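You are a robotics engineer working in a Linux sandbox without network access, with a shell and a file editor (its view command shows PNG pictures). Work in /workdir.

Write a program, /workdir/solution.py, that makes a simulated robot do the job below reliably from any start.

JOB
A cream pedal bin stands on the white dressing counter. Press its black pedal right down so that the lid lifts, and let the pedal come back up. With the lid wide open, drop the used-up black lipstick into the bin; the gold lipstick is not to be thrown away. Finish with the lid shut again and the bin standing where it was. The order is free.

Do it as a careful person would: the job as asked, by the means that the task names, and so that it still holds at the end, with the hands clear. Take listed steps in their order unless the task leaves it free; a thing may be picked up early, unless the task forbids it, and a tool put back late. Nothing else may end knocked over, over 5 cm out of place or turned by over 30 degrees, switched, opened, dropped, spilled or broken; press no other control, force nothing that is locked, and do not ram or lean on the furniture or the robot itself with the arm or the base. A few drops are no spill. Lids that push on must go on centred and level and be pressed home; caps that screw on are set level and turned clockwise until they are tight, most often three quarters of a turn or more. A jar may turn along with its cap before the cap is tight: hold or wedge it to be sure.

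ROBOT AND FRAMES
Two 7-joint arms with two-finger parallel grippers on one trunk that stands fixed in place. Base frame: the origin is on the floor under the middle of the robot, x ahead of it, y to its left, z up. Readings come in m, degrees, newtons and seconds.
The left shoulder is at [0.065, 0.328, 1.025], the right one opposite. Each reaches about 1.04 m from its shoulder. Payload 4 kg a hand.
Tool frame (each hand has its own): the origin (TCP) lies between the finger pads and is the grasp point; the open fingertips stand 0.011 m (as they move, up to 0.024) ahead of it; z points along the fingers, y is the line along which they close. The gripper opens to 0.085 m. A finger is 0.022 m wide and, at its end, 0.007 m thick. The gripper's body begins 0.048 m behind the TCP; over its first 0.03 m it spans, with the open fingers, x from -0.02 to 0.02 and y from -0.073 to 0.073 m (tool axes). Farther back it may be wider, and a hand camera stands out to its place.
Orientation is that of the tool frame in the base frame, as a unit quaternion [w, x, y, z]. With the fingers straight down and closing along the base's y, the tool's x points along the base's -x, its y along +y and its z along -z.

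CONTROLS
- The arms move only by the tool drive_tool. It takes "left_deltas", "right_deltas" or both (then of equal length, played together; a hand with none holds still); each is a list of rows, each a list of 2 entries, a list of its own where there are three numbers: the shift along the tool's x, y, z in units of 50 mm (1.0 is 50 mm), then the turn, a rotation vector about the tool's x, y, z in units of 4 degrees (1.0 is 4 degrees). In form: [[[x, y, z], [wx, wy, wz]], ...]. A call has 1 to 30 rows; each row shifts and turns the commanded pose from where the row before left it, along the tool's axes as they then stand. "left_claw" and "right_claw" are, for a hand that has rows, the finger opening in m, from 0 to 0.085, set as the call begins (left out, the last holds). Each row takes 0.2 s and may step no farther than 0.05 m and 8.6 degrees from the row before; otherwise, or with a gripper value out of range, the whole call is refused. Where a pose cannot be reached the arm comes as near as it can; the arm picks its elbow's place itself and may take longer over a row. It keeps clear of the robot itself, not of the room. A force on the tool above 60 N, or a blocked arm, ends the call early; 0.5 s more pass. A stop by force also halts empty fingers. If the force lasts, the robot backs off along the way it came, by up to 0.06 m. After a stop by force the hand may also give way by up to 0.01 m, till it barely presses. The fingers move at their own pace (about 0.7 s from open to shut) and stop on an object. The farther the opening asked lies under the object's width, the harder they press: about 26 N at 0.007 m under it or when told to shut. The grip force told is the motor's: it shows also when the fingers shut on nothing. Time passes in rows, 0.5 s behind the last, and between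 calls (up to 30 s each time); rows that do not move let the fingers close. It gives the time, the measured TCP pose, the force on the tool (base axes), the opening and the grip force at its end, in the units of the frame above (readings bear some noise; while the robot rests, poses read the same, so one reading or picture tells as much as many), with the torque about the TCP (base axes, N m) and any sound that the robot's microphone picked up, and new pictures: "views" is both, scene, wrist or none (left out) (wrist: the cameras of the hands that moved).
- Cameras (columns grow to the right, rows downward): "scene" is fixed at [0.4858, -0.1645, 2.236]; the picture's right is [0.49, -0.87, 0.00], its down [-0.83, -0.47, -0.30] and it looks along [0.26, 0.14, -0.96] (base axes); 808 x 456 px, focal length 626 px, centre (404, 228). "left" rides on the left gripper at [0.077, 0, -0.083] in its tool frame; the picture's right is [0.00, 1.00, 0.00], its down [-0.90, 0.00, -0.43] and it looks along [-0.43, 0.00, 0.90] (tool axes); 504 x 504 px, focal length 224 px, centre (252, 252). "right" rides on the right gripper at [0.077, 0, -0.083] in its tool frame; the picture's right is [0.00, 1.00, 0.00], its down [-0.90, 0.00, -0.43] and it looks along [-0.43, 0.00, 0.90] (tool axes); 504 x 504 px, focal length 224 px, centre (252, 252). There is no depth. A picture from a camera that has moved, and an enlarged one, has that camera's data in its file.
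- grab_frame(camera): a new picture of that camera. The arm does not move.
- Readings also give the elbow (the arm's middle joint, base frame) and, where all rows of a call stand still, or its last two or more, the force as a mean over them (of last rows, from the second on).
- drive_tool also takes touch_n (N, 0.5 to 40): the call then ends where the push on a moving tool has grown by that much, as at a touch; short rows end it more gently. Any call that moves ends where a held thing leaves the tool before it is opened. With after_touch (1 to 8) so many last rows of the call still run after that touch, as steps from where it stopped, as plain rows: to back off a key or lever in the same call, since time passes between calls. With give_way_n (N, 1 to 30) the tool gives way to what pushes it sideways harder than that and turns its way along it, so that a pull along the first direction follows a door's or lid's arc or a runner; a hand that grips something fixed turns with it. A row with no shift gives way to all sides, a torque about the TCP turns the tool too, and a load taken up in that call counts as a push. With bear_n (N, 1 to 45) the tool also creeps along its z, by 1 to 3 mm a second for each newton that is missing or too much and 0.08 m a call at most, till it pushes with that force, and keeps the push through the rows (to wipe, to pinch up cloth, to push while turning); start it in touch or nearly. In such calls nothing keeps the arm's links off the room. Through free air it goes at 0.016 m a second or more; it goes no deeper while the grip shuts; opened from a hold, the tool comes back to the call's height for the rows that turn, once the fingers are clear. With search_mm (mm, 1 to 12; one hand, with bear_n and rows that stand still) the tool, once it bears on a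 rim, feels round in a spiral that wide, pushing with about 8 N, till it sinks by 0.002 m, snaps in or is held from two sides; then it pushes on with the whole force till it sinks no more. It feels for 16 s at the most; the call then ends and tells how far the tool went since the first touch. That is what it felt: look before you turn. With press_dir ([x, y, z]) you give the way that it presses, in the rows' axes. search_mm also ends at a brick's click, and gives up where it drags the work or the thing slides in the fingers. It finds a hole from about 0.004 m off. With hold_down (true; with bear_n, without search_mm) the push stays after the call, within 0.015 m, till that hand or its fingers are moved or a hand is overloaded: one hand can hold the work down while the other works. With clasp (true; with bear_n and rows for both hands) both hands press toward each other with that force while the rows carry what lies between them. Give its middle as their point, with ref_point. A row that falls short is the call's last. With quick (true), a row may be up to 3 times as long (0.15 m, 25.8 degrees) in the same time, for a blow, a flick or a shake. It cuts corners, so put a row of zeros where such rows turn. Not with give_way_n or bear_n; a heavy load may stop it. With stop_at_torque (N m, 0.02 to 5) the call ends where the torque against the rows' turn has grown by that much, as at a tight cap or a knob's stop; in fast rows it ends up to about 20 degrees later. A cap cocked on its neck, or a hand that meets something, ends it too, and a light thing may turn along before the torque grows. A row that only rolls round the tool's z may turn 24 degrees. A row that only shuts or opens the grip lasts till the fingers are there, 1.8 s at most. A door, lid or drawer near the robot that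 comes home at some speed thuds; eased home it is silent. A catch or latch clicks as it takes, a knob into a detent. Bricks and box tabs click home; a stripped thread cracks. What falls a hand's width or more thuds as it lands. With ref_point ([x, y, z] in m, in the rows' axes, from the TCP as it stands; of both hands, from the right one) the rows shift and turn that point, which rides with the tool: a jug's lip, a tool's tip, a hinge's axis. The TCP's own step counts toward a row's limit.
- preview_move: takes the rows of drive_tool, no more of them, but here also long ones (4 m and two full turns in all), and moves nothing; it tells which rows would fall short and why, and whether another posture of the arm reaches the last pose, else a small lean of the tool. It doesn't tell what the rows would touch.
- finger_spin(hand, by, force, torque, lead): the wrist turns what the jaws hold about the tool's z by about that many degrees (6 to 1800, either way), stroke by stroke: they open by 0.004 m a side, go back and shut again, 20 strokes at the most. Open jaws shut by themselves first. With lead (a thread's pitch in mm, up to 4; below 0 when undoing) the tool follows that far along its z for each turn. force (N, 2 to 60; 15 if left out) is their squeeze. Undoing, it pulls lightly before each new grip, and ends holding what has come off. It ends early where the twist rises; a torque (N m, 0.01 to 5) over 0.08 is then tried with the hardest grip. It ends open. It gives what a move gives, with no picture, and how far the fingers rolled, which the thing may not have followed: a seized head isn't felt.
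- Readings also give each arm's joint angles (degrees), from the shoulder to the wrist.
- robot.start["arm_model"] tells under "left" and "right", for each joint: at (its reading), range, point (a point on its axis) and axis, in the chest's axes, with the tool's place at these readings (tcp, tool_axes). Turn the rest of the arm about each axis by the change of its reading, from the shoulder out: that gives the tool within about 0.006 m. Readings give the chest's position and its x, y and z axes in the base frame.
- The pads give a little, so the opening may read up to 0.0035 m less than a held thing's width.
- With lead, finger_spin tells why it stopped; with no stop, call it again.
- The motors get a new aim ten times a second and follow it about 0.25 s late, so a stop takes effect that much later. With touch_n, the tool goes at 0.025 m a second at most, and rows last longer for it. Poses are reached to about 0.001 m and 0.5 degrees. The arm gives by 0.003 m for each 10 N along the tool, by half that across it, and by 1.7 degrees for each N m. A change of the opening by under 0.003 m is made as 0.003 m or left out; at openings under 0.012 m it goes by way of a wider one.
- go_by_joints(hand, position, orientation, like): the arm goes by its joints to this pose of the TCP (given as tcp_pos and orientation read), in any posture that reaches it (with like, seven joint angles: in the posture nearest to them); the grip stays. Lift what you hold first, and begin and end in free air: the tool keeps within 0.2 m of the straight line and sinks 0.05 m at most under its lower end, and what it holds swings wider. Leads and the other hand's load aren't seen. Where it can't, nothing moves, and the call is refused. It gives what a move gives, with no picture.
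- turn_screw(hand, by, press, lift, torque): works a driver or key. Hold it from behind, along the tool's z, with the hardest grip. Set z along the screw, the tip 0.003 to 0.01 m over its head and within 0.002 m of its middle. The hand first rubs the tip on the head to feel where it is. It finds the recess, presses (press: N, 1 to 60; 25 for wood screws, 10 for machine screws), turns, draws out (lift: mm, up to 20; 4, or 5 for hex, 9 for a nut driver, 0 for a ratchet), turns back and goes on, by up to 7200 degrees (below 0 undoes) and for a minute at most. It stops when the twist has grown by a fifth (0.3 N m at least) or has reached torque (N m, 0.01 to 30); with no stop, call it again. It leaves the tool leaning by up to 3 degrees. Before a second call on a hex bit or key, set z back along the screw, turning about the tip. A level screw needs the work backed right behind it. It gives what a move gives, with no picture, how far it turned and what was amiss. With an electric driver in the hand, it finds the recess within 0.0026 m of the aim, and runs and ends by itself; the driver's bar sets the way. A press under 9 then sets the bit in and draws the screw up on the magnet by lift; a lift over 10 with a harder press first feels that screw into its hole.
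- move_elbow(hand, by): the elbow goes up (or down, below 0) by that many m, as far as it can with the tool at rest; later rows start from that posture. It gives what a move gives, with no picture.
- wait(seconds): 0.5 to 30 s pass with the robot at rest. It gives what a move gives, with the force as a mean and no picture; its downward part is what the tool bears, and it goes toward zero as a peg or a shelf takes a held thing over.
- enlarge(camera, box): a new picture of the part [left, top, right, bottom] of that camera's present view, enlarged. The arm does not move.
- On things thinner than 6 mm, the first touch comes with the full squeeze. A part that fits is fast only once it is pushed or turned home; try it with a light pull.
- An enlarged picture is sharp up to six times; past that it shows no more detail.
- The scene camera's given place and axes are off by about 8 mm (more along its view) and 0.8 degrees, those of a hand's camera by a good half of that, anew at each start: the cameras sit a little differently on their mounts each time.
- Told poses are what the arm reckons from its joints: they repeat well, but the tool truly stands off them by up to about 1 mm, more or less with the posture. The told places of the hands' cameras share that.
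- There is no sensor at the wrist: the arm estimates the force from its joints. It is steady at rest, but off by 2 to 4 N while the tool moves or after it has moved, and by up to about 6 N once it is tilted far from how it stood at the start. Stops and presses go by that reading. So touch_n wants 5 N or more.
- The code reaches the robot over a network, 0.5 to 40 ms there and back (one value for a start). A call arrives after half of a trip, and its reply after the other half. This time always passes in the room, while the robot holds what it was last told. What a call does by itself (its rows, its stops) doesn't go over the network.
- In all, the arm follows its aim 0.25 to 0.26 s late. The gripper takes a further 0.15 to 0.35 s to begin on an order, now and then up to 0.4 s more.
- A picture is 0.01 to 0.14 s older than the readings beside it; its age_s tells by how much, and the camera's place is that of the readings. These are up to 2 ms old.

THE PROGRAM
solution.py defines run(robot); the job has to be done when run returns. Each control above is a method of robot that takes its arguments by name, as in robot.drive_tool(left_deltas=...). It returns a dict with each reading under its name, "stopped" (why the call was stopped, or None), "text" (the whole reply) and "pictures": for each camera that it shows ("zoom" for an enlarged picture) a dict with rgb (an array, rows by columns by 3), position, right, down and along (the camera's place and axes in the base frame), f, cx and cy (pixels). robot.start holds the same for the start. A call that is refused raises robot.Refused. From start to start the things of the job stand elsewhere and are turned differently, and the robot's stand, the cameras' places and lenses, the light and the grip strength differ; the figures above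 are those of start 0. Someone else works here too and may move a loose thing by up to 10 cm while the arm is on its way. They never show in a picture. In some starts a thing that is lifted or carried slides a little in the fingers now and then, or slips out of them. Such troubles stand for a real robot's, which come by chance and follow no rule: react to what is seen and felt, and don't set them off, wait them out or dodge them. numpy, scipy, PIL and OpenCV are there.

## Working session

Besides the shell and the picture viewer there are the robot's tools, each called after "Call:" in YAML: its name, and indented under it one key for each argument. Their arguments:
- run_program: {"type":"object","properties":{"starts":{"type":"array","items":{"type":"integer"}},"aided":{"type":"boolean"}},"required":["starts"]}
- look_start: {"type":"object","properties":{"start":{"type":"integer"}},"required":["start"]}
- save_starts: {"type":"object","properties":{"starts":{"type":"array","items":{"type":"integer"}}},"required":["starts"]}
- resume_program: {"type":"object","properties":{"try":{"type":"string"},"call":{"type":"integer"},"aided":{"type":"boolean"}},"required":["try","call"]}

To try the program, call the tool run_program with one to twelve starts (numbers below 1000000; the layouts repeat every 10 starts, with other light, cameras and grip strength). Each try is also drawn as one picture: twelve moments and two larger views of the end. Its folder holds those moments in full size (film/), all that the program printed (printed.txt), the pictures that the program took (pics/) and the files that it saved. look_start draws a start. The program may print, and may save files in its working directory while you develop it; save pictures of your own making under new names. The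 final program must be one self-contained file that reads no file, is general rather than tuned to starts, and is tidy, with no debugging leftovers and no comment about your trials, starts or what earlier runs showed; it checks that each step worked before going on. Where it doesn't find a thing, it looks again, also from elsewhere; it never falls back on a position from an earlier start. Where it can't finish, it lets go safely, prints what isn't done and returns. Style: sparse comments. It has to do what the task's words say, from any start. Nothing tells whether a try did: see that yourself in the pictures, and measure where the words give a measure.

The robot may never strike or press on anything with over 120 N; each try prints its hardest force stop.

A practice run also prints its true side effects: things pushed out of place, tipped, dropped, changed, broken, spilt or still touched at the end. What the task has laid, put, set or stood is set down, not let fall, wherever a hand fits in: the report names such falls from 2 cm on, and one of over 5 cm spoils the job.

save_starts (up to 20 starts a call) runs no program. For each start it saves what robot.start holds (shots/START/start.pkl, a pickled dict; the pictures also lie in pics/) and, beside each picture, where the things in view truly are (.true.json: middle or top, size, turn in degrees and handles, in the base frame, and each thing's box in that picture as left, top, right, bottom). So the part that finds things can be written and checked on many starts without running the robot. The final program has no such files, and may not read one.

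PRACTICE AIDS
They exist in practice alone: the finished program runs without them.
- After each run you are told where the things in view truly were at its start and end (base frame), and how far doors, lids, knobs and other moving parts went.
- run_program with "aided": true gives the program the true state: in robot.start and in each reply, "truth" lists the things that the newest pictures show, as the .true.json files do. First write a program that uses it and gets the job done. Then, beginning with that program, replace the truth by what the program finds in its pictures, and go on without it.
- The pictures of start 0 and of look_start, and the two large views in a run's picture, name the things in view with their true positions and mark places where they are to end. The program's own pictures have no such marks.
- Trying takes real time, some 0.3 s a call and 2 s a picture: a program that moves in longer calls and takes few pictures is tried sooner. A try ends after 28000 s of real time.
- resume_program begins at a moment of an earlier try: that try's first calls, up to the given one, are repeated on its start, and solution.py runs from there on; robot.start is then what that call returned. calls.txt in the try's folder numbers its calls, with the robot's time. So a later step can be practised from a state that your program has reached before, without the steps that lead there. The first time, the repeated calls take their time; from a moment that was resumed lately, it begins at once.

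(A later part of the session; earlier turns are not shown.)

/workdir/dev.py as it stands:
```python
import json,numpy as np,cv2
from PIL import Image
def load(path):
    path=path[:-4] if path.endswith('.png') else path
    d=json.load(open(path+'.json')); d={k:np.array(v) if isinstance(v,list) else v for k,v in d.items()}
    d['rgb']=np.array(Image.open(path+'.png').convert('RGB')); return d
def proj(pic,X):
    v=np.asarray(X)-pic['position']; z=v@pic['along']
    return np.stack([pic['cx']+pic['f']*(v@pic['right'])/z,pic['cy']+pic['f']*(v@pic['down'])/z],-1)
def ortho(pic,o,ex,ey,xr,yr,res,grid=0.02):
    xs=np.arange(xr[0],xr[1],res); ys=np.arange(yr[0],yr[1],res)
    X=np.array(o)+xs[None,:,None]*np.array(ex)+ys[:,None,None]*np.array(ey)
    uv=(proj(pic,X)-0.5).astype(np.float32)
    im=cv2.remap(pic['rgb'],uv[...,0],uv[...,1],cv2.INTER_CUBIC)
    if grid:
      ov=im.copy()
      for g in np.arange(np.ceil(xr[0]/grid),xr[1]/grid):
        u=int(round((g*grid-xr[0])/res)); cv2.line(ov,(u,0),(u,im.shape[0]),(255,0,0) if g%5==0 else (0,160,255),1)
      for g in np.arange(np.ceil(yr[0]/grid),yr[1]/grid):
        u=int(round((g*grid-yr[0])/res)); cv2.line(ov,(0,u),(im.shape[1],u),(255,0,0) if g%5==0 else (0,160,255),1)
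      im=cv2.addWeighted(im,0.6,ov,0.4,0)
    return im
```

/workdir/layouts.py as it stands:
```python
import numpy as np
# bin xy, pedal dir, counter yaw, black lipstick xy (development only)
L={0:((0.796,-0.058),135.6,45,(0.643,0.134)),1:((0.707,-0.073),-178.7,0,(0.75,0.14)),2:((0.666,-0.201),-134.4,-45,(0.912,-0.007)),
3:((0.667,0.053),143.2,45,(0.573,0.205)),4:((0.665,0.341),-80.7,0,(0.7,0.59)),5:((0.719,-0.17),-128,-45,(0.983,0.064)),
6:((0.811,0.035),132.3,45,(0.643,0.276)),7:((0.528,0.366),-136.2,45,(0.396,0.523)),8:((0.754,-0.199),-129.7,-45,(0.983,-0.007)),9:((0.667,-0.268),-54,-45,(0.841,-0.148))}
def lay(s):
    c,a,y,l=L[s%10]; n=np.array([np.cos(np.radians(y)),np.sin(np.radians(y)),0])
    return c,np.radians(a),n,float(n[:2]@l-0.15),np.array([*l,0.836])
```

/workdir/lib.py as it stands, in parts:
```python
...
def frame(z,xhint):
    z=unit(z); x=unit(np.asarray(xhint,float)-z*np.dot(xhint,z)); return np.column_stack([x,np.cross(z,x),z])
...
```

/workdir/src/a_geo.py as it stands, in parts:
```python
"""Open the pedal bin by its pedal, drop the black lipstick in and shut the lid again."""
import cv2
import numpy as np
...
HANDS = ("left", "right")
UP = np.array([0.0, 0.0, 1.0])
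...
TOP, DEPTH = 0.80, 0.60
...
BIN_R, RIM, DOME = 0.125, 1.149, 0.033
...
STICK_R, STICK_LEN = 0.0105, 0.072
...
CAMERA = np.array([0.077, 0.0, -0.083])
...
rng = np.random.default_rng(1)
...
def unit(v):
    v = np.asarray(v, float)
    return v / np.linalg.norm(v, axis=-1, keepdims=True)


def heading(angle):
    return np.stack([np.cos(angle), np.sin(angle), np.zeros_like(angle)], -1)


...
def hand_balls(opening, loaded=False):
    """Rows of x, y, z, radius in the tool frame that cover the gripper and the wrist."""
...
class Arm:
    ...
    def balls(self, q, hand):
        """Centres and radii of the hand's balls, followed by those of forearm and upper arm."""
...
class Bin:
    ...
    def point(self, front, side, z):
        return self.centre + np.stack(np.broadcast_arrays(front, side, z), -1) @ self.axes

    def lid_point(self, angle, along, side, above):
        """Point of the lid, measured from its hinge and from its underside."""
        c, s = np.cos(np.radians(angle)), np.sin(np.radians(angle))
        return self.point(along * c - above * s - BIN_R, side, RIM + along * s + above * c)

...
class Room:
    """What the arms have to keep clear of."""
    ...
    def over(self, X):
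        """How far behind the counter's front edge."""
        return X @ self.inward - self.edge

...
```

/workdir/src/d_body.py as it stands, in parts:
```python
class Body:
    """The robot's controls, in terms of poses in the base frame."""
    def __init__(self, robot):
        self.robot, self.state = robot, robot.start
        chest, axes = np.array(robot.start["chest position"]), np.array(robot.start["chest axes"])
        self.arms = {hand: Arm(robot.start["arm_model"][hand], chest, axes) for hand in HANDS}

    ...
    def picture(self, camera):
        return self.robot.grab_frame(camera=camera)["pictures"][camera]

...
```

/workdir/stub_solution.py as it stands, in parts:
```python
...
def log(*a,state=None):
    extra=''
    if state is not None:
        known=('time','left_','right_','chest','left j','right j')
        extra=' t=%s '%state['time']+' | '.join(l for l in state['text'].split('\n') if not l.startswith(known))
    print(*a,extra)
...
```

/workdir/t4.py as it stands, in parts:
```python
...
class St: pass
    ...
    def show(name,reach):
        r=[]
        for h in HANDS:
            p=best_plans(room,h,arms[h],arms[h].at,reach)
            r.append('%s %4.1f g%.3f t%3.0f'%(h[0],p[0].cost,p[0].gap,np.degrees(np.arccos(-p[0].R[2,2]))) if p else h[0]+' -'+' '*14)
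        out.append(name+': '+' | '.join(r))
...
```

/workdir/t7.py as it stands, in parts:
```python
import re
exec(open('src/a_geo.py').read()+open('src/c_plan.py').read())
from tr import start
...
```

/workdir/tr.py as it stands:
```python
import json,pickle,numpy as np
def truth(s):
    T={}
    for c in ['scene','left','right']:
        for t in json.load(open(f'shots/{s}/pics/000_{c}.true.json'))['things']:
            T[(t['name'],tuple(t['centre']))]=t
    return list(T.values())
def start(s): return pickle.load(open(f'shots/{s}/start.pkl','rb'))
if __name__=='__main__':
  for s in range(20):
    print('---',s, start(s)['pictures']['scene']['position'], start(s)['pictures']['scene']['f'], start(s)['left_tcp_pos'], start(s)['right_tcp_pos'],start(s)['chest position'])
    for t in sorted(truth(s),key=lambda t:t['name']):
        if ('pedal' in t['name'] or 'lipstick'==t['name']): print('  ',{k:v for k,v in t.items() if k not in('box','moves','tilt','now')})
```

View /workdir/pics/m.png

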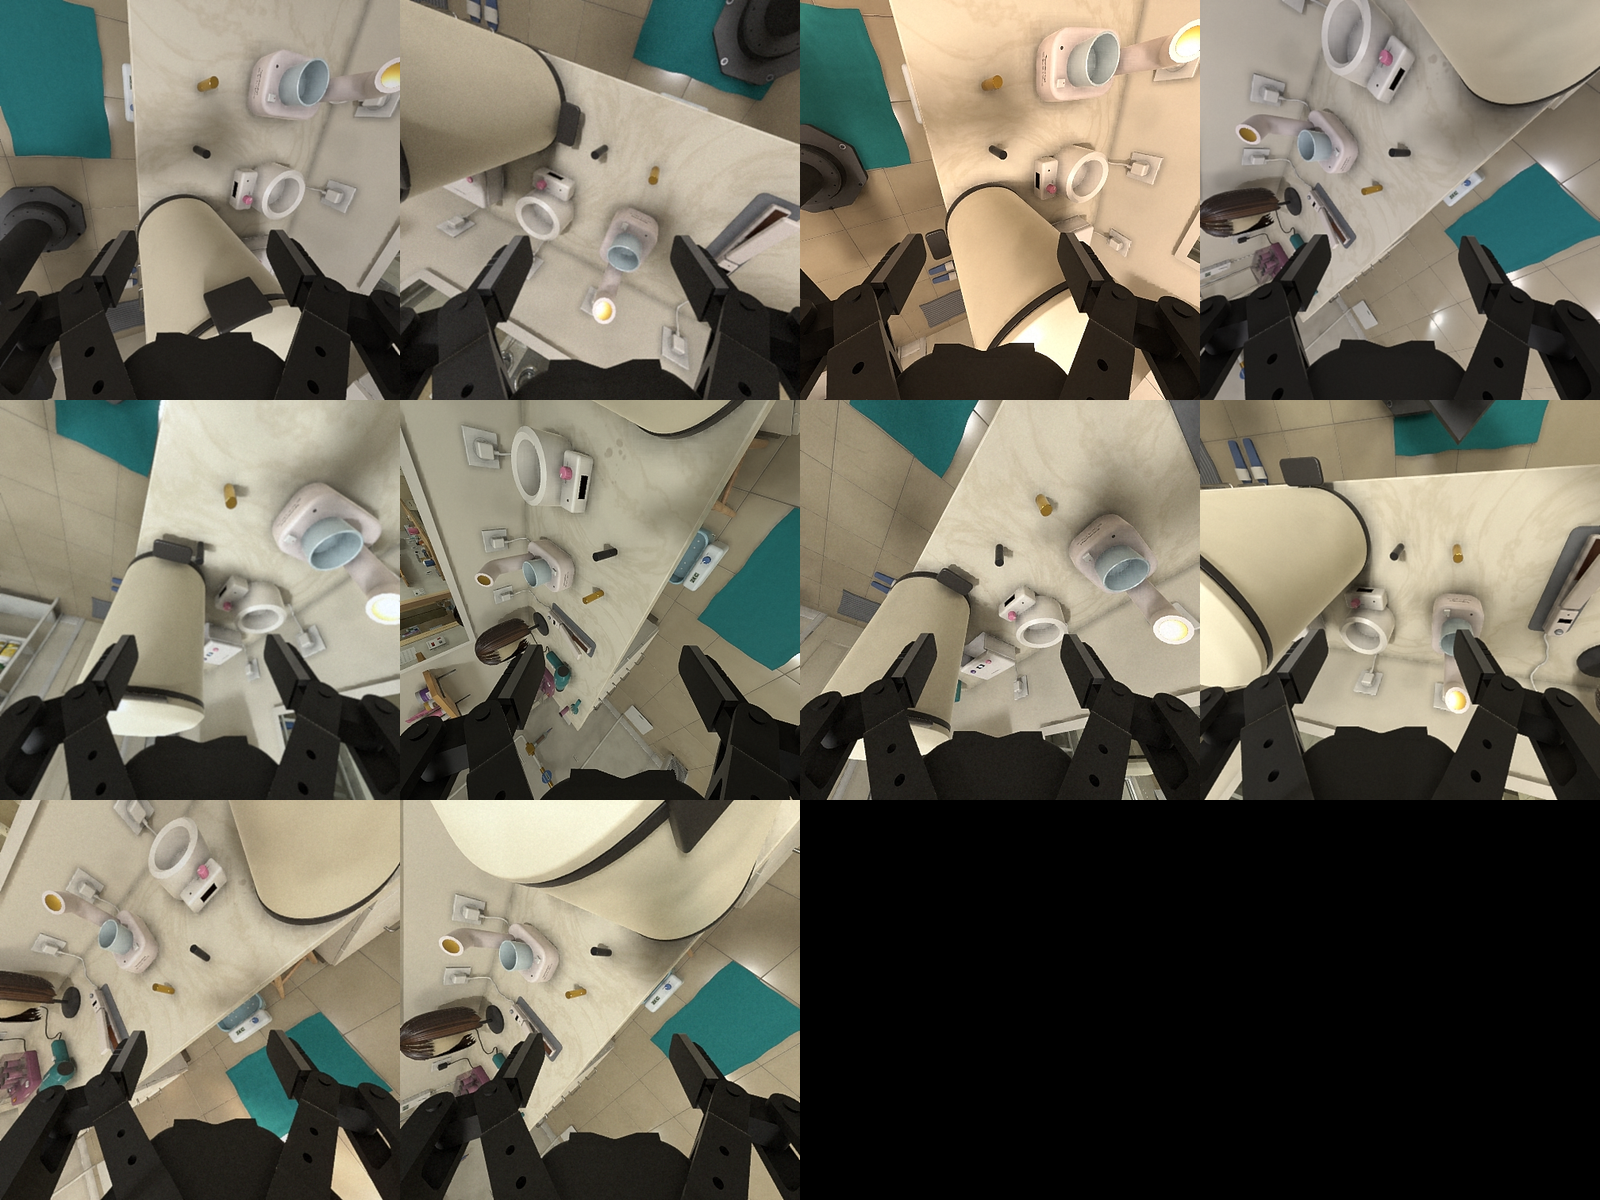

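```bash
cd /workdir && cat > src/b_see.py <<'E'


def circle(count):
    return np.linspace(0, 2 * np.pi, count, endpoint=False)


def grid(centre, reach, step, z=0.0):
    xs, ys = (np.arange(-half, half + step / 2, step) for half in np.broadcast_to(reach, 2))
    return np.stack(np.meshgrid(xs + centre[0], ys + centre[1], z), -1).reshape(-1, 3)


def silhouette_normals(X, tangent, light, eye):
    across = unit(np.cross(tangent, eye - X))
    return across * np.sign(np.sum(across * light, -1, keepdims=True))


class View:
    """A picture with its camera; hidden parts of it read as nan."""

    def __init__(self, picture, offset=0.0):
        self.eye = np.array(picture["position"]) + offset
        self.axes = np.array([picture[name] for name in ("right", "down", "along")], float)
        self.f, self.middle = picture["f"], np.array([picture["cx"], picture["cy"]]) - 0.5
        self.rgb = np.asarray(picture["rgb"], np.float32)
        self.blank = np.zeros(self.rgb.shape[:2], np.float32)
        self.levels = {}

    def without(self, solids):
        """The same view with convex solids hidden, each given by points of its surface."""
        hidden = np.zeros(self.blank.shape, np.uint8)
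        for points in solids:
            points = points[(points - self.eye) @ self.axes[2] > 0.002]
            if len(points) > 2:
                outline = np.clip(self.project(points), -20000, 20000).round().astype(np.int32)
                cv2.fillConvexPoly(hidden, cv2.convexHull(outline), 1)
        view = copy.copy(self)
        view.blank, view.levels = np.where(hidden, np.nan, self.blank).astype(np.float32), {}
        return view

    def project(self, X):
        local = (X - self.eye) @ self.axes.T
        return self.middle + self.f * local[..., :2] / np.maximum(local[..., 2:], 1e-3)

    def sample(self, image, X):
        uv = self.project(X).astype(np.float32)
        flat = np.resize(uv, (uv.size // 2048 + 1, 1024, 2))
        values = cv2.remap(image, flat, None, cv2.INTER_LINEAR, borderValue=(np.nan,) * 3)
        return values.reshape(-1, *image.shape[2:])[:uv.size // 2].reshape(uv.shape[:-1] + image.shape[2:])

    def level(self, X, blur=0.6):
        """The strongest colour channel, which is low for black alone."""
        if blur not in self.levels:
            self.levels[blur] = cv2.GaussianBlur(self.rgb.max(2), (0, 0), blur) + self.blank
        return self.sample(self.levels[blur], X)

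    def contrast(self, X, across, pixels):
        """How much lighter it is on the side of X that across points to."""
        step = across * pixels * ((X - self.eye) @ self.axes[2])[..., None] / self.f
        light, dark = self.level(X + step, 0.5 * pixels), self.level(X - step, 0.5 * pixels)
        return (light - dark) / (light + dark + 10)


def ball_solids(centres, radii):
    shell = np.array([heading(a) * np.cos(b) + UP * np.sin(b) for a in circle(12) for b in np.linspace(-1.3, 1.3, 5)])
    return centres[:, None] + 1.1 * radii[:, None, None] * shell


def bin_solids(pedal_bin, lid):
    c, s = (BIN_R + 0.005) * heading(circle(40)).T[:2]
    pedal = [pedal_bin.point(front, side, z) for front in (0.11, 0.18) for side in (-0.05, 0.05) for z in (0.82, 0.848)]
    tab = [pedal_bin.lid_point(lid, along, side, 0.002) for along in (0.24, 0.275) for side in (-0.042, 0.042)]
    cover = [pedal_bin.lid_point(lid, BIN_R + k * c, k * s, above) for k, above in ((1, 0.0), (0.7, DOME))]
    return [np.vstack([pedal_bin.point(c, s, z) for z in (TOP, RIM)]), np.array(pedal), np.vstack(cover + tab)]


def mount_error(view, p, R, opening):
    """How far the hand's camera sits off its told place, in the tool frame, as its open pads show."""
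    w, rows = opening / 2, []
    for way in (-1, 1):
        rows += [[(0.011, way * (w + y), 0.009), (0, 1, 0), (0, 0, 1)] for y in (0.001, 0.003, 0.005)]
        rows += [[(x, way * w, 0.009), (1, 0, 0), (0, -way, 0)] for x in np.linspace(-0.006, 0.008, 4)]
        rows += [[(-0.011, way * w, z), (0, 0, 1), (0, -way, 0)] for z in np.linspace(-0.02, 0.004, 6)]
        rows += [[(0.011, way * (w + 0.007), z), (0, 0, 1), (0, way, 0)] for z in (0.003, 0.005, 0.007)]
    X, tangent, light = np.moveaxis(np.array(rows) @ R.T, 1, 0)
    across = silhouette_normals(X + p, tangent, light, view.eye)
    error = np.zeros(3)
    for spread, pixels in ((0.004, 4), (0.002, 2), (0.0007, 1.2), (0.0003, 1.2)):
        errors = error + rng.normal(0, spread, (1500, 3))
        scores = np.minimum(view.contrast(X + p - errors[:, None] @ R.T, across, pixels), 0.3).mean(1)
        error = errors[np.argmax(scores)]
    return error * (scores.max() > 0.12)


def ring_edges(lid_shut):
    """Rows of point, tangent and the way to the light side for the bin's round edges, in its own frame."""
    out = heading(circle(36))
    rings = [(0.124, 0.802, out - UP), (0.121, 0.82, UP - out), (0.122, 1.136, out - UP)]
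    rings += [(0.124, 1.148, UP - out)] * lid_shut
    return np.vstack([np.stack([out * r + UP * z, np.cross(UP, out), light], 1) for r, z, light in rings])


def plate_edges(root, tip, half, z):
    """The same for a dark plate that stands out at the bin's front."""
    rows = [[(tip, side, z), (0, 1, 0), (1, 0, 0)] for side in np.linspace(0.008 - half, half - 0.008, 7)]
    return np.array(rows + [[(front, way * half, z), (1, 0, 0), (0, way, 0)]
                            for front in np.linspace(root, tip - 0.008, 4) for way in (-1, 1)])


PEDAL_EDGES, TAB_EDGES = plate_edges(0.135, 0.176, 0.046, 0.84), plate_edges(0.127, 0.144, 0.037, 1.151)


def behind_bin(X, eye, centre):
    """Whether the bin's body stands between the points and the eye."""
    ray, start = eye - X, X[..., :2] - centre[..., :2]
    last = np.clip((RIM + 0.006 - X[..., 2]) / np.maximum(ray[..., 2], 1e-6), 0, 1)
    share = np.clip(-np.sum(start * ray[..., :2], -1) / np.sum(ray[..., :2] ** 2, -1), 0, last)
    return np.linalg.norm(start + share[..., None] * ray[..., :2], axis=-1) < 0.1205


def edge_contrasts(views, edges, poses, pixels):
    """Contrast at each edge in each view, for rows of x, y and yaw of the bin."""
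    front = heading(poses[:, 2])
    frames = np.stack([front, np.cross(UP, front), np.broadcast_to(UP, front.shape)], 1)
    centres = (poses * (1, 1, 0))[:, None]
    X, tangent, light = (edges[:, k] @ frames for k in range(3))
    X += centres
    return np.hstack([np.where(behind_bin(X, view.eye, centres), np.nan,
                               view.contrast(X, silhouette_normals(X, tangent, light, view.eye), pixels))
                      for view in views])


def fit_bin(views, centre, reach, lid_shut=True):
    """The bin that best fits the views within reach of centre, and the shares of all edges and the pedal's that show."""
    rings, fronts = ring_edges(lid_shut), np.vstack([PEDAL_EDGES] + [TAB_EDGES] * lid_shut)
    edges = np.vstack([rings, fronts])

    def best(poses, edges, pixels, cap):
        parts = np.array_split(poses, 1 + len(poses) // 1000)
        scores = [np.nansum(np.clip(edge_contrasts(views, edges, part, pixels), -cap, cap), 1) for part in parts]
        return poses[np.argmax(np.concatenate(scores))]

    def shown(edges, least):
        found = edge_contrasts(views, edges, pose[None], 1.5)[0]
        return np.sum(found > least) / (np.sum(np.isfinite(found)) + 10)

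    pose = best(grid(centre, reach, 0.006), rings, 2.5, 0.1)
    pose = best(grid(pose, 0.009, 0.0015), rings, 1.2, 0.3)
    pose = best(pose + np.outer(circle(240), UP), fronts, 2.5, 0.4)
    for spread in (0.003, 0.0015, 0.0007):
        pose = best(np.vstack([pose, pose + rng.normal(0, spread, (150, 3)) * (1, 1, 7)]), edges, 1.2, 1)
    return Bin(*pose), shown(edges, 0.04), shown(PEDAL_EDGES, 0.1)


def find_lid(view):
    """Middle of the smooth, light disc of the lid's size in a view from above, and how clearly it shows."""
    spots = grid((0.7, 0.0), (0.45, 0.85), 0.005, RIM)
    spots = spots[np.hypot(spots[:, 0], spots[:, 1]) < 1.2]
    out = heading(circle(48))
    rim = np.array([view.contrast(spots + BIN_R * way, -way, 2.5) for way in out])
    inside = np.array([view.contrast(spots + r * way, -way, 2.5) for way in out[::4] for r in (0.04, 0.07, 0.1)])
    score = np.nansum(np.clip(rim / 0.06, -1, 1), 0) / 48 - np.nansum(np.minimum(np.abs(inside) / 0.15, 1), 0) / 36
    return spots[np.argmax(score)], score.max()


def find_counter(views, centre):
    """Inward direction and offset of the long edge between counter and floor in front of the bin."""
    inward = heading(np.radians(np.arange(-75, 75.1, 0.5)))[:, None, None]
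    before = np.arange(0.06, 0.4, 0.003)[:, None, None]
    X = centre + UP * TOP - before * inward + np.linspace(-0.9, 0.9, 90)[:, None] * np.cross(UP, inward)
    score = 0
    for view in views:
        white = np.log(cv2.GaussianBlur(view.rgb.min(2), (0, 0), 1) + 10) + view.blank
        a, b, c, d = (view.sample(white, X + inward * off) for off in (0.025, 0.005, -0.005, -0.025))
        step = np.clip((np.minimum(a, b) - np.maximum(c, d)) / 0.15, 0, 1)
        score = score + np.nansum(step * ~behind_bin(X, view.eye, centre), -1)
    i, j = np.unravel_index(np.argmax(score), score.shape)
    return inward[i, 0, 0], inward[i, 0, 0] @ centre - before[j, 0, 0]


class Stick:
    """The lipstick: standing, or lying with its axis toward yaw."""

    def __init__(self, x, y, yaw, lying):
        self.yaw, self.lying = yaw, lying
        self.centre = np.array([x, y, TOP + (STICK_R if lying else STICK_LEN / 2)])
        self.axis = heading(yaw) if lying else UP
        self.spine = self.centre + np.linspace(-0.5, 0.5, 9)[:, None] * STICK_LEN * self.axis


def stick_scores(views, poses, lying, pixels):
    """How well a black cylinder of the lipstick's size explains the views, for rows of x, y and yaw: 1 at best."""
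    centres = (poses * (1, 1, 0) + Stick(0, 0, 0.0, lying).centre)[:, None]
    axis = heading(poses[:, 2:]) if lying else np.broadcast_to(UP, centres.shape)
    around = np.radians([0] * 4 + [180] * 4 + [45, 90, 135, -45, -90, -135])[:, None]
    along = np.array([-0.7, -0.25, 0.25, 0.7] * 2 + [1] * 3 + [-1] * 3)[:, None] * STICK_LEN / 2
    total = seen = 0
    for view in views:
        ray = unit(view.eye - centres)
        across = unit(np.cross(axis, ray))
        ahead = np.cross(ray, across)
        outward = np.cos(around) * across + np.sin(around) * ahead
        rim = np.cos(around) * across + np.sin(around) * unit(ahead - axis * np.sum(ahead * axis, -1, keepdims=True))
        edge = view.contrast(centres + along * axis + STICK_R * rim, outward, pixels)
        core = view.level(centres + along * axis * 0.8) / view.white
        votes = np.minimum(np.clip(edge / 0.3, -1, 1), np.clip((0.55 - core) / 0.15, -1, 1))
        total, seen = total + np.nansum(votes, 1), seen + np.isfinite(votes).sum(1)
    return total / np.maximum(seen, 0.7 * len(along) * len(views))
E
sed -i 's/^import cv2$/import copy\n\nimport cv2/' src/a_geo.py
cat > vis.py <<'E'
import sys,glob,os,time,re
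exec(open('src/a_geo.py').read()+open('src/b_see.py').read()+open('src/c_plan.py').read()+open('src/d_body.py').read())
from tr import start
from layouts import lay
from dev import load
np.set_printoptions(precision=3,suppress=True,linewidth=200)
class Rb:
    def __init__(s,st): s.start=st
def scene_view(s):
    d=start(s); b=Body(Rb(d)); L=[b.balls(h) for h in HANDS]
    return View(d['pictures']['scene']).without(ball_solids(np.vstack([l[0] for l in L]),np.hstack([l[1] for l in L])+0.015))
def tool_of(p):
    ax=np.array([p['right'],p['down'],p['along']])
    cam=np.array([[0,1,0],[-0.9,0,-0.43],[-0.43,0,0.9]]); cam=unit(cam); R=ax.T@cam
    return p['position']-R@CAMERA,R
_m={}
def hand_view(path,opening=0.085):
    p=load(path); tcp,R=tool_of(p); hb=hand_balls(opening)[:12]
    first=re.sub(r'\d+_(left|right)',r'000_\1',path)
    if first not in _m:
        q=load(first); _m[first]=mount_error(View(q),*tool_of(q),0.0853)
    return View(p,R@_m[first]).without(ball_solids(tcp+hb[:,:3]@R.T,hb[:,3]+0.002))
def scans():
    for d in sorted(glob.glob('runs/005_*')+glob.glob('runs/006_*')):
        s=int(d.split('start')[1]); f=[x for x in sorted(glob.glob(d+'/pics/*.png')) if '000_' not in x]
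        yield s,0,f[:3]
        yield s,1,f[3:6]
def shade(v,scale=1):
    return cv2.resize(np.where(np.isnan(v.blank)[...,None],v.rgb*0.6+[60,0,0],v.rgb).astype(np.uint8),None,fx=scale,fy=scale,interpolation=cv2.INTER_CUBIC)
def dots(im,v,X,scale=1,col=(255,0,0),r=1):
    for u in v.project(X): cv2.circle(im,tuple(np.clip((u+0.5)*scale,-9999,9999).astype(int)),r,col,-1)
    return im
def wrap(a): return (a+np.pi)%(2*np.pi)-np.pi
E
cat > t14.py <<'E'
exec(open('vis.py').read())
def cands(views,room,centre,reach,lying=False):
    views=[v.without(bin_solids(room.bin,room.lid)) for v in views]
    spots=grid(centre,reach,0.004,TOP)
    o=room.over(spots); spots=spots[(o>0)&(o<DEPTH)]
    for v in views: v.white=np.nanpercentile(v.level(spots),60)
    mid=spots+Stick(0,0,0.0,lying).centre-UP*TOP
    lv=np.array([v.level(mid)/v.white for v in views])
    poses=spots[(lv<0.5).any(0)&~(lv>0.7).any(0)]*(1,1,0)
    if lying: poses=(poses[:,None]+np.outer(circle(24)[:12],UP)).reshape(-1,3)
    sc=stick_scores(views,poses,lying,2.0)
    out=[]
    for _ in range(3):
        if not len(sc): break
        i=np.argmax(sc); p=poses[i]
        for sp in (0.002,0.0008):
            P=np.vstack([p,p+rng.normal(0,sp,(80,3))*(1,1,40)]); s=stick_scores(views,P,lying,1.5); p=P[np.argmax(s)]
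        core=np.nanmean([v.level(Stick(*p,lying).spine[1:-1])/v.white for v in views])
        out.append((p,s.max(),core))
        k=np.linalg.norm((poses-p)[:,:2],axis=1)>0.04; poses,sc=poses[k],sc[k]
    return out
if __name__=='__main__':
  if sys.argv[1]=='w':
    for s,k,f in scans():
        vs=[hand_view(x) for x in f]; c,a,n,e,l=lay(s); room=Room(Bin(*c,a),n,e)
        for lying in (False,True):
            t=time.time(); o=cands(vs,room,np.array(c),0.9,lying)
            print(s,k,int(lying),' | '.join('%s %.2f c%.2f'%(((p-l)[:2]*1000).round(0),sc,co) for p,sc,co in o),'%.1fs'%(time.time()-t),flush=True)
  else:
    for s in range(40):
        v=scene_view(s); c,a,n,e,l=lay(s); b,q,_=fit_bin([v],find_lid(v)[0],0.006); room=Room(b,*find_counter([v],b.centre))
        o=cands([v],room,b.centre,0.9)
        print(s,'%.2f'%q,' | '.join('%s %.2f c%.2f'%(((p-l)[:2]*1000).round(0),sc,co) for p,sc,co in o),flush=True)
E
python t14.py w > o1 2>&1 & python t14.py s > o2 2>&1; wait; cat o1 o2
```

```text
4 0 0 [ 187. -491.] 0.39 c0.41 | [  186. -1071.] 0.32 c0.27 | [  205. -1107.] 0.34 c0.23 0.4s
4 0 1 [ 241. -469.] 0.52 c0.31 | [  212. -1120.] 0.42 c0.23 | [ 211. -496.] 0.44 c0.40 0.9s
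4 1 0 [1. 0.] 0.90 c0.28 | [ 120. -165.] 0.10 c0.51 | [  53. -150.] 0.08 c0.48 0.3s
4 1 1 [ 128. -137.] 0.26 c0.40 | [ 243. -303.] 0.16 c0.43 | [ 194. -193.] 0.13 c0.52 0.4s
0 0 0 [ 2. -1.] 0.76 c0.33 | [148. -57.] 0.14 c0.39 | [189. -29.] 0.16 c0.44 0.3s
0 0 1 [174. -31.] 0.32 c0.45 | [384. -45.] 0.30 c0.34 | [358. -70.] 0.28 c0.30 0.7s
0 1 0 [ 2. -1.] 0.79 c0.32 | [363. -94.] 0.30 c0.42 | [182. -33.] 0.14 c0.41 0.3s
0 1 1 [-283.  298.] 0.63 c0.25 | [374. -70.] 0.33 c0.29 | [175. -32.] 0.32 c0.43 0.7s
1 0 0 [ 72. 693.] 0.50 c0.26 | [-5. -1.] 0.48 c0.25 | [264. 534.] 0.21 c0.29 0.2s
1 0 1 [ 21. 425.] 0.84 c0.36 | [ 59. 424.] 0.80 c0.35 | [251. 581.] 0.68 c0.30 0.6s
1 1 0 [-3.  0.] 0.96 c0.27 | [  90. -136.] 0.11 c0.45 | [ 201. -263.] 0.06 c0.49 0.2s
1 1 1 [ 121. -142.] 0.48 c0.28 | [-4.  1.] 0.17 c0.40 | [ 132. -101.] 0.11 c0.36 0.5s
2 0 0 [-418. -446.] 0.43 c0.29 | [-103. -372.] 0.38 c0.34 | [-449. -354.] 0.29 c0.45 0.3s
2 0 1 [ -94. -364.] 0.37 c0.38 | [-198. -549.] 0.33 c0.48 | [-313. -622.] 0.34 c0.46 0.7s
2 1 0 [-4.  1.] 0.99 c0.26 | [656. 198.] 0.51 c0.23 | [572. 184.] 0.49 c0.24 0.3s
2 1 1 [307. 284.] 0.75 c0.40 | [642. 164.] 0.72 c0.25 | [615. 377.] 0.63 c0.34 0.8s
3 0 0 [-2.  1.] 0.85 c0.28 | [230.  34.] 0.22 c0.43 | [126.  18.] 0.19 c0.41 0.3s
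3 0 1 [25. -8.] 0.54 c0.34 | [180. -10.] 0.46 c0.31 | [154.  21.] 0.39 c0.38 0.5s
3 1 0 [-1.  0.] 0.82 c0.29 | [132.  21.] 0.21 c0.39 | [343. -80.] 0.22 c0.45 0.2s
3 1 1 [ 26. -12.] 0.61 c0.31 | [157.  18.] 0.37 c0.38 | [182. -12.] 0.40 c0.34 0.8s
5 0 0 [-221. -481.] 0.60 c0.27 | [-415. -444.] 0.42 c0.30 | [-437. -687.] 0.24 c0.28 0.3s
5 0 1 [-203. -495.] 0.49 c0.27 | [-161. -487.] 0.38 c0.27 | [-131. -457.] 0.30 c0.28 0.7s
5 1 0 [-7.  5.] 1.00 c0.24 | [639. 210.] 0.67 c0.21 | [555. 196.] 0.54 c0.22 0.3s
5 1 1 [17. -0.] 0.85 c0.23 | [298. 290.] 0.83 c0.35 | [328. 258.] 0.75 c0.33 0.8s
6 0 0 [2. 1.] 0.72 c0.35 | [ 183. -102.] 0.14 c0.48 | [ 292. -125.] 0.09 c0.45 0.2s
6 0 1 [369. -69.] 0.34 c0.39 | [ 349. -138.] 0.25 c0.43 | [344. -93.] 0.22 c0.42 0.3s
6 1 0 [-1.  0.] 0.87 c0.34 | [ 804. -335.] 0.26 c0.40 | [ 911. -376.] 0.25 c0.42 0.2s
6 1 1 [ 364. -151.] 0.41 c0.43 | [ 534. -217.] 0.35 c0.40 | [367. -71.] 0.34 c0.40 0.6s
7 0 0 [1. 0.] 1.00 c0.23 | [ 749. -583.] 0.60 c0.24 | [1033. -670.] 0.52 c0.21 0.4s
7 0 1 [ 757. -455.] 0.78 c0.30 | [11. 23.] 0.79 c0.22 | [ 772. -590.] 0.61 c0.24 0.9s
7 1 0 [ 2. -0.] 0.71 c0.35 | [-143.  595.] 0.30 c0.26 | [178.   2.] 0.31 c0.32 0.3s
7 1 1 [146. -10.] 0.58 c0.35 | [-145.  610.] 0.50 c0.27 | [185. -13.] 0.48 c0.21 0.9s
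8 0 0 [-219. -478.] 0.62 c0.31 | [-414. -445.] 0.48 c0.31 | [ -88. -368.] 0.30 c0.34 0.4s
8 0 1 [-163. -485.] 0.47 c0.30 | [-200. -490.] 0.49 c0.31 | [-134. -457.] 0.36 c0.30 0.7s
8 1 0 [3. 0.] 1.00 c0.27 | [677. 205.] 0.60 c0.23 | [595. 202.] 0.56 c0.23 0.3s
8 1 1 [323. 283.] 0.74 c0.38 | [ 24. -14.] 0.74 c0.28 | [671. 174.] 0.70 c0.26 1.0s
9 0 0 [-409. -474.] 0.48 c0.42 | [  10. -252.] 0.43 c0.19 | [ 299. -148.] 0.40 c0.44 0.3s
9 0 1 [  24. -276.] 0.47 c0.27 | [ 327. -138.] 0.44 c0.43 | [-480. -452.] 0.41 c0.35 1.0s
9 1 0 [ 2. -2.] 1.00 c0.27 | [683. 198.] 0.56 c0.22 | [596. 187.] 0.51 c0.22 0.3s
9 1 1 [672. 164.] 0.77 c0.21 | [635. 138.] 0.67 c0.23 | [597. 227.] 0.66 c0.26 1.2s
0 0.57 [-15. -10.] 0.78 c0.27 | [ 903. -584.] 0.63 c0.21 | [ 840. -379.] 0.48 c0.30
1 0.58 [-4. 14.] 0.83 c0.24 | [ 221. -127.] 0.70 c0.38 | [ 305. -922.] 0.63 c0.24
2 0.69 [ -1. -21.] 0.92 c0.31 | [ 296. -105.] 0.52 c0.41 | [ 127. -239.] 0.52 c0.39
3 0.66 [10.  8.] 0.71 c0.27 | [ 751. -598.] 0.50 c0.29 | [-412.  560.] 0.40 c0.28
4 0.47 [166. 205.] 0.71 c0.31 | [ 225. -421.] 0.72 c0.33 | [-14.   4.] 0.75 c0.34
5 0.54 [ 19. -10.] 1.00 c0.27 | [-397. -455.] 0.74 c0.18 | [333. -69.] 0.73 c0.28
6 0.63 [-8.  1.] 0.94 c0.24 | [1019. -617.] 0.73 c0.18 | [259.  60.] 0.65 c0.40
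7 0.54 [-306.  740.] 0.83 c0.17 | [ 850. -360.] 0.68 c0.29 | [ 952. -568.] 0.63 c0.22
8 0.39 [ -3. -15.] 0.93 c0.31 | [271.  -2.] 0.65 c0.29 | [292. -82.] 0.67 c0.30
9 0.52 [-17.   1.] 1.00 c0.27 | [  39. -274.] 0.83 c0.37 | [-411. -848.] 0.72 c0.23
10 0.62 [-11.  13.] 0.92 c0.36 | [ 732. -656.] 0.51 c0.30 | [ 656. -648.] 0.43 c0.20
11 0.66 [2. 5.] 1.00 c0.30 | [  194. -1098.] 0.67 c0.37 | [309. 526.] 0.59 c0.24
12 0.55 [21. 28.] 0.96 c0.31 | [-403. -411.] 0.90 c0.15 | [323. -42.] 0.73 c0.28
13 0.55 [-4.  8.] 1.00 c0.24 | [ 831. -384.] 0.62 c0.35 | [-212.  640.] 0.52 c0.18
14 0.52 [-21.   9.] 0.98 c0.31 | [   1. -607.] 0.65 c0.21 | [156. 204.] 0.55 c0.27
15 0.55 [13.  3.] 0.99 c0.29 | [-408. -432.] 0.81 c0.14 | [320. -62.] 0.73 c0.32
16 0.54 [5. 2.] 0.71 c0.26 | [-135.  616.] 0.63 c0.28 | [ 461. -452.] 0.49 c0.38
17 0.39 [ 6. -2.] 0.95 c0.24 | [-246.  597.] 0.50 c0.29 | [ 462. -453.] 0.47 c0.39
18 0.62 [10. -7.] 0.90 c0.31 | [-638. -981.] 0.61 c0.17 | [-407. -467.] 0.60 c0.33
19 0.52 [273.  15.] 0.70 c0.27 | [293. -65.] 0.66 c0.33 | [583. 233.] 0.69 c0.24
20 0.63 [  5. -15.] 0.89 c0.26 | [269.  41.] 0.86 c0.38 | [1036. -628.] 0.76 c0.16
21 0.58 [19. -4.] 0.87 c0.24 | [  33. -649.] 0.41 c0.39 | [ 124. -130.] 0.38 c0.38
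22 0.76 [-8.  3.] 1.00 c0.31 | [584. 144.] 0.49 c0.22 | [-715. -709.] 0.53 c0.26
23 0.35 [264.  71.] 0.59 c0.32 | [ 846. -375.] 0.49 c0.26 | [ 457. -436.] 0.46 c0.35
24 0.56 [  1. -16.] 0.99 c0.30 | [172. 180.] 0.54 c0.26 | [  20. -628.] 0.57 c0.18
25 0.62 [-28.  15.] 1.00 c0.25 | [280. -53.] 0.78 c0.30 | [  89. -197.] 0.67 c0.36
26 0.73 [ -2. -10.] 0.83 c0.38 | [ 819. -589.] 0.67 c0.25 | [1000. -679.] 0.55 c0.23
27 0.13 [ 166. -225.] 0.63 c0.41 | [ -16. -227.] 0.54 c0.41 | [  39. -278.] 0.44 c0.39
28 0.65 [ -2. -31.] 0.88 c0.35 | [-650. -976.] 0.61 c0.23 | [597. 218.] 0.57 c0.27
29 0.63 [-436. -425.] 0.60 c0.26 | [-528. -975.] 0.33 c0.38 | [ -559. -1007.] 0.36 c0.42
30 0.63 [ 5. -3.] 0.79 c0.27 | [260.  54.] 0.77 c0.38 | [1045. -595.] 0.66 c0.19
31 0.55 [ 2. -9.] 0.91 c0.26 | [ 332. -887.] 0.60 c0.29 | [  234. -1075.] 0.66 c0.22
32 0.58 [-11.   4.] 0.92 c0.31 | [289. -62.] 0.74 c0.28 | [-426. -441.] 0.78 c0.14
33 0.60 [ 840. -460.] 0.67 c0.27 | [ 2. 15.] 0.63 c0.28 | [ 56. 256.] 0.56 c0.33
34 0.47 [ 3. 15.] 0.84 c0.32 | [185. 217.] 0.73 c0.26 | [258. 183.] 0.73 c0.32
35 0.42 [-26. -17.] 0.96 c0.29 | [-471. -469.] 0.78 c0.19 | [271. -81.] 0.69 c0.31
36 0.64 [-5.  0.] 0.92 c0.23 | [ 833. -390.] 0.63 c0.25 | [ 928. -558.] 0.71 c0.15
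37 0.37 [210. 102.] 0.67 c0.40 | [ 830. -402.] 0.63 c0.26 | [ 75. 278.] 0.57 c0.40
38 0.62 [-16. -21.] 0.99 c0.30 | [-205. -577.] 0.66 c0.39 | [ 291. -101.] 0.61 c0.38
39 0.64 [17. -5.] 0.97 c0.39 | [258.  -7.] 0.77 c0.27 | [-429. -436.] 0.66 c0.24
```

```bash
cd /workdir && sed -i 's|votes = np.minimum(np.clip(edge / 0.3, -1, 1), np.clip((0.55 - core) / 0.15, -1, 1))|votes = np.clip(np.minimum((edge - Q[0]) / Q[1], (Q[2] - core) / Q[3]), -1, 1)|' src/b_see.py && cat > t15.py <<'E'
exec(open('t14.py').read().split("if __name__")[0])
W=[(s,[hand_view(x) for x in f]) for s,k,f in scans() if k==1 or s in(0,3,6,7)]
S=[]
for s in range(40):
    if s==27: continue
    v=scene_view(s); b,q,_=fit_bin([v],find_lid(v)[0],0.006); S.append((s,v,Room(b,*find_counter([v],b.centre))))
for Q in [(0,0.3,0.55,0.15),(0.1,0.12,0.6,0.12),(0.12,0.15,0.6,0.15),(0.15,0.1,0.58,0.1),(0.1,0.1,0.55,0.08),(0.18,0.1,0.6,0.1)][int(sys.argv[1])::2]:
    T=[];F=[]
    for s,vs in W:
        c,a,n,e,l=lay(s); o=cands(vs,Room(Bin(*c,a),n,e),np.array(c),0.9)
        T.append(max([sc for p,sc,_ in o if np.linalg.norm((p-l)[:2])<0.02],default=-1)); F.append(max([sc for p,sc,_ in o if np.linalg.norm((p-l)[:2])>0.02],default=-1))
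    print(Q,'\n T',np.round(T,2),'\n F',np.round(F,2))
    T=[];F=[]
    for s,v,room in S:
        c,a,n,e,l=lay(s); o=cands([v],room,room.bin.centre,0.9)
        T.append(max([sc for p,sc,_ in o if np.linalg.norm((p-l)[:2])<0.05],default=-1)); F.append(max([sc for p,sc,_ in o if np.linalg.norm((p-l)[:2])>0.05],default=-1))
    print(' sT',np.round(T,2),'\n sF',np.round(F,2),'wins',np.sum(np.array(T)>F),flush=True)
E
python t15.py 0 > o1 2>&1 & python t15.py 1 > o2 2>&1; wait; cat o1 o2
```

```text
(0, 0.3, 0.55, 0.15) 
 T [0.9  0.75 0.79 0.96 0.99 0.85 0.81 1.   0.72 0.87 1.   0.71 1.   1.  ] 
 F [0.1  0.16 0.3  0.11 0.51 0.21 0.22 0.67 0.15 0.26 0.6  0.31 0.6  0.56]
 sT [ 0.78  0.83  0.92  0.71 -1.    1.    0.94 -1.    0.93  1.    0.92  1.    0.96  1.    0.98  0.99  0.7   0.95  0.9  -1.    0.88  0.87  1.   -1.    0.99  1.    0.83  0.88 -1.    0.79  0.9   0.92  0.63
  0.84  0.96  0.92 -1.    0.99  0.97] 
 sF [0.63 0.7  0.53 0.5  0.73 0.74 0.73 0.86 0.66 0.83 0.5  0.67 0.9  0.62 0.65 0.82 0.63 0.5  0.61 0.69 0.86 0.4  0.53 0.59 0.54 0.78 0.67 0.6  0.6  0.76 0.66 0.78 0.67 0.73 0.78 0.71 0.67 0.67 0.76] wins 32
<string>:18: RuntimeWarning: Mean of empty slice
(0.12, 0.15, 0.6, 0.15) 
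 T [0.93 0.68 0.73 0.95 1.   0.78 0.75 1.   0.68 0.83 1.   0.67 1.   1.  ] 
 F [0.   0.   0.   0.   0.19 0.   0.09 0.47 0.03 0.14 0.39 0.14 0.33 0.28]
 sT [ 0.85  0.74  0.9   0.61  0.73  1.    0.93 -1.    0.92  1.    0.92  1.    0.94  1.    0.98  1.    0.63  0.95  0.87 -1.    0.85  0.83  1.   -1.    0.99  1.    0.99  0.86  0.49  0.68  0.96  0.9   0.58
  0.87  0.95  0.89 -1.    1.    0.96] 
 sF [0.37 0.54 0.28 0.23 0.58 0.6  0.63 0.77 0.47 0.75 0.21 0.64 0.86 0.37 0.41 0.72 0.26 0.2  0.42 0.5  0.83 0.3  0.24 0.31 0.54 0.71 0.47 0.3  0.38 0.66 0.43 0.61 0.49 0.6  0.68 0.62 0.52 0.54 0.7 ] wins 35
(0.1, 0.1, 0.55, 0.08) 
 T [0.99 0.77 0.83 1.   1.   0.88 0.84 1.   0.73 0.9  1.   0.68 1.   1.  ] 
 F [-0.09  0.04  0.01  0.    0.32  0.    0.16  0.57  0.03  0.18  0.53  0.1   0.4   0.41]
 sT [ 0.89  0.79  1.    0.71  0.81  1.    1.   -1.    0.97  1.    1.    1.    0.99  1.    1.    1.    0.77  0.98  0.95 -1.    0.99  0.96  1.   -1.    1.    1.    1.    0.94  0.53  0.78  1.    0.93  0.66
  0.93  0.98  0.98 -1.    1.    1.  ] 
 sF [0.39 0.62 0.51 0.34 0.72 0.79 0.86 0.8  0.63 0.79 0.29 0.63 0.86 0.45 0.38 0.82 0.38 0.27 0.43 0.68 0.9  0.3  0.34 0.36 0.65 0.92 0.54 0.32 0.5  0.76 0.52 0.76 0.65 0.78 0.78 0.71 0.65 0.73 0.71] wins 35
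<string>:18: RuntimeWarning: Mean of empty slice
(0.1, 0.12, 0.6, 0.12) 
 T [0.99 0.77 0.81 1.   1.   0.86 0.82 1.   0.75 0.89 1.   0.72 1.   1.  ] 
 F [-0.08  0.04  0.    0.    0.3   0.    0.15  0.56  0.03  0.18  0.52  0.14  0.43  0.39]
 sT [ 0.92  0.77  0.99  0.61  0.8   1.    1.   -1.    0.96  1.    0.99  1.    0.97  1.    1.    1.    0.77  0.97  0.92 -1.    0.96  0.93  1.   -1.    1.    1.    1.    0.93  0.62  0.77  1.    0.92  0.67
  0.92  0.97  0.97 -1.    1.    0.99] 
 sF [0.42 0.65 0.47 0.35 0.67 0.75 0.83 0.82 0.61 0.8  0.28 0.65 0.88 0.46 0.37 0.8  0.39 0.3  0.42 0.63 0.9  0.47 0.32 0.38 0.62 0.86 0.56 0.36 0.47 0.74 0.51 0.73 0.63 0.74 0.73 0.52 0.66 0.69 0.71] wins 35
(0.15, 0.1, 0.58, 0.1) 
 T [0.95 0.65 0.71 0.96 1.   0.73 0.72 1.   0.65 0.8  1.   0.62 1.   1.  ] 
 F [0.   0.   0.   0.   0.08 0.   0.05 0.4  0.03 0.08 0.3  0.14 0.17 0.18]
 sT [ 0.86  0.71  0.92  0.71  0.74  1.    0.95 -1.    0.91  1.    0.93  1.    0.93  1.    0.98  1.    0.6   0.94  0.85 -1.    0.85  0.82  1.   -1.    1.    1.    1.    0.84  0.44  0.64  0.99  0.88  0.52
  0.86  0.94  0.89 -1.    1.    0.96] 
 sF [0.26 0.46 0.12 0.17 0.47 0.51 0.59 0.73 0.38 0.71 0.19 0.61 0.86 0.26 0.41 0.68 0.25 0.06 0.32 0.43 0.81 0.2  0.17 0.15 0.53 0.67 0.35 0.21 0.23 0.6  0.19 0.56 0.4  0.55 0.61 0.63 0.45 0.46 0.71] wins 35
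(0.18, 0.1, 0.6, 0.1) 
 T [0.88 0.56 0.62 0.91 0.99 0.62 0.61 1.   0.58 0.74 1.   0.58 1.   1.  ] 
 F [0.   0.   0.   0.   0.03 0.   0.   0.28 0.03 0.02 0.12 0.14 0.09 0.02]
 sT [ 0.82  0.66  0.82  0.61  0.65  1.    0.88 -1.    0.86  1.    0.85  1.    0.91  1.    0.95  0.99  0.54  0.91  0.78 -1.    0.75  0.7   1.   -1.    0.98  1.    1.    0.74  0.39  0.53  0.93  0.84  0.47
  0.79  0.9   0.82 -1.    0.99  0.94] 
 sF [ 0.2   0.35  0.14  0.08  0.31  0.4   0.42  0.69  0.22  0.61  0.06  0.61  0.82  0.19  0.33  0.58  0.14 -0.02  0.23  0.37  0.72  0.13  0.05  0.02  0.42  0.5   0.26  0.14  0.16  0.52  0.22  0.56  0.29
  0.38  0.52  0.71  0.3   0.41  0.68] wins 35
```

```bash
cd /workdir && cat > t16.py <<'E'
exec(open('t14.py').read().split("if __name__")[0])
Q=(0.1,0.12,0.6,0.12); ims=[]
for s,k,f in scans():
    if (s,k) not in [(0,0),(7,1),(6,0),(3,1),(2,1),(0,1)]: continue
    vs=[hand_view(x) for x in f]; c,a,n,e,l=lay(s); room=Room(Bin(*c,a),n,e)
    p=cands(vs,room,l,0.05)[0][0]; st=Stick(*p,False)
    v=vs[1].without(bin_solids(room.bin,0)); im=shade(v,8)
    X=np.vstack([st.centre+heading(circle(16))*STICK_R+UP*z for z in(-0.036,0.036)])
    dots(im,v,X,8,r=2); u=(v.project(st.centre)*8).astype(int)
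    ims.append(im[u[1]-200:u[1]+200,u[0]-200:u[0]+200])
cv2.imwrite('pics/m.png',np.vstack([np.hstack(ims[:3]),np.hstack(ims[3:])])[...,::-1])
E
python t16.py
```

```text
(no output)
```

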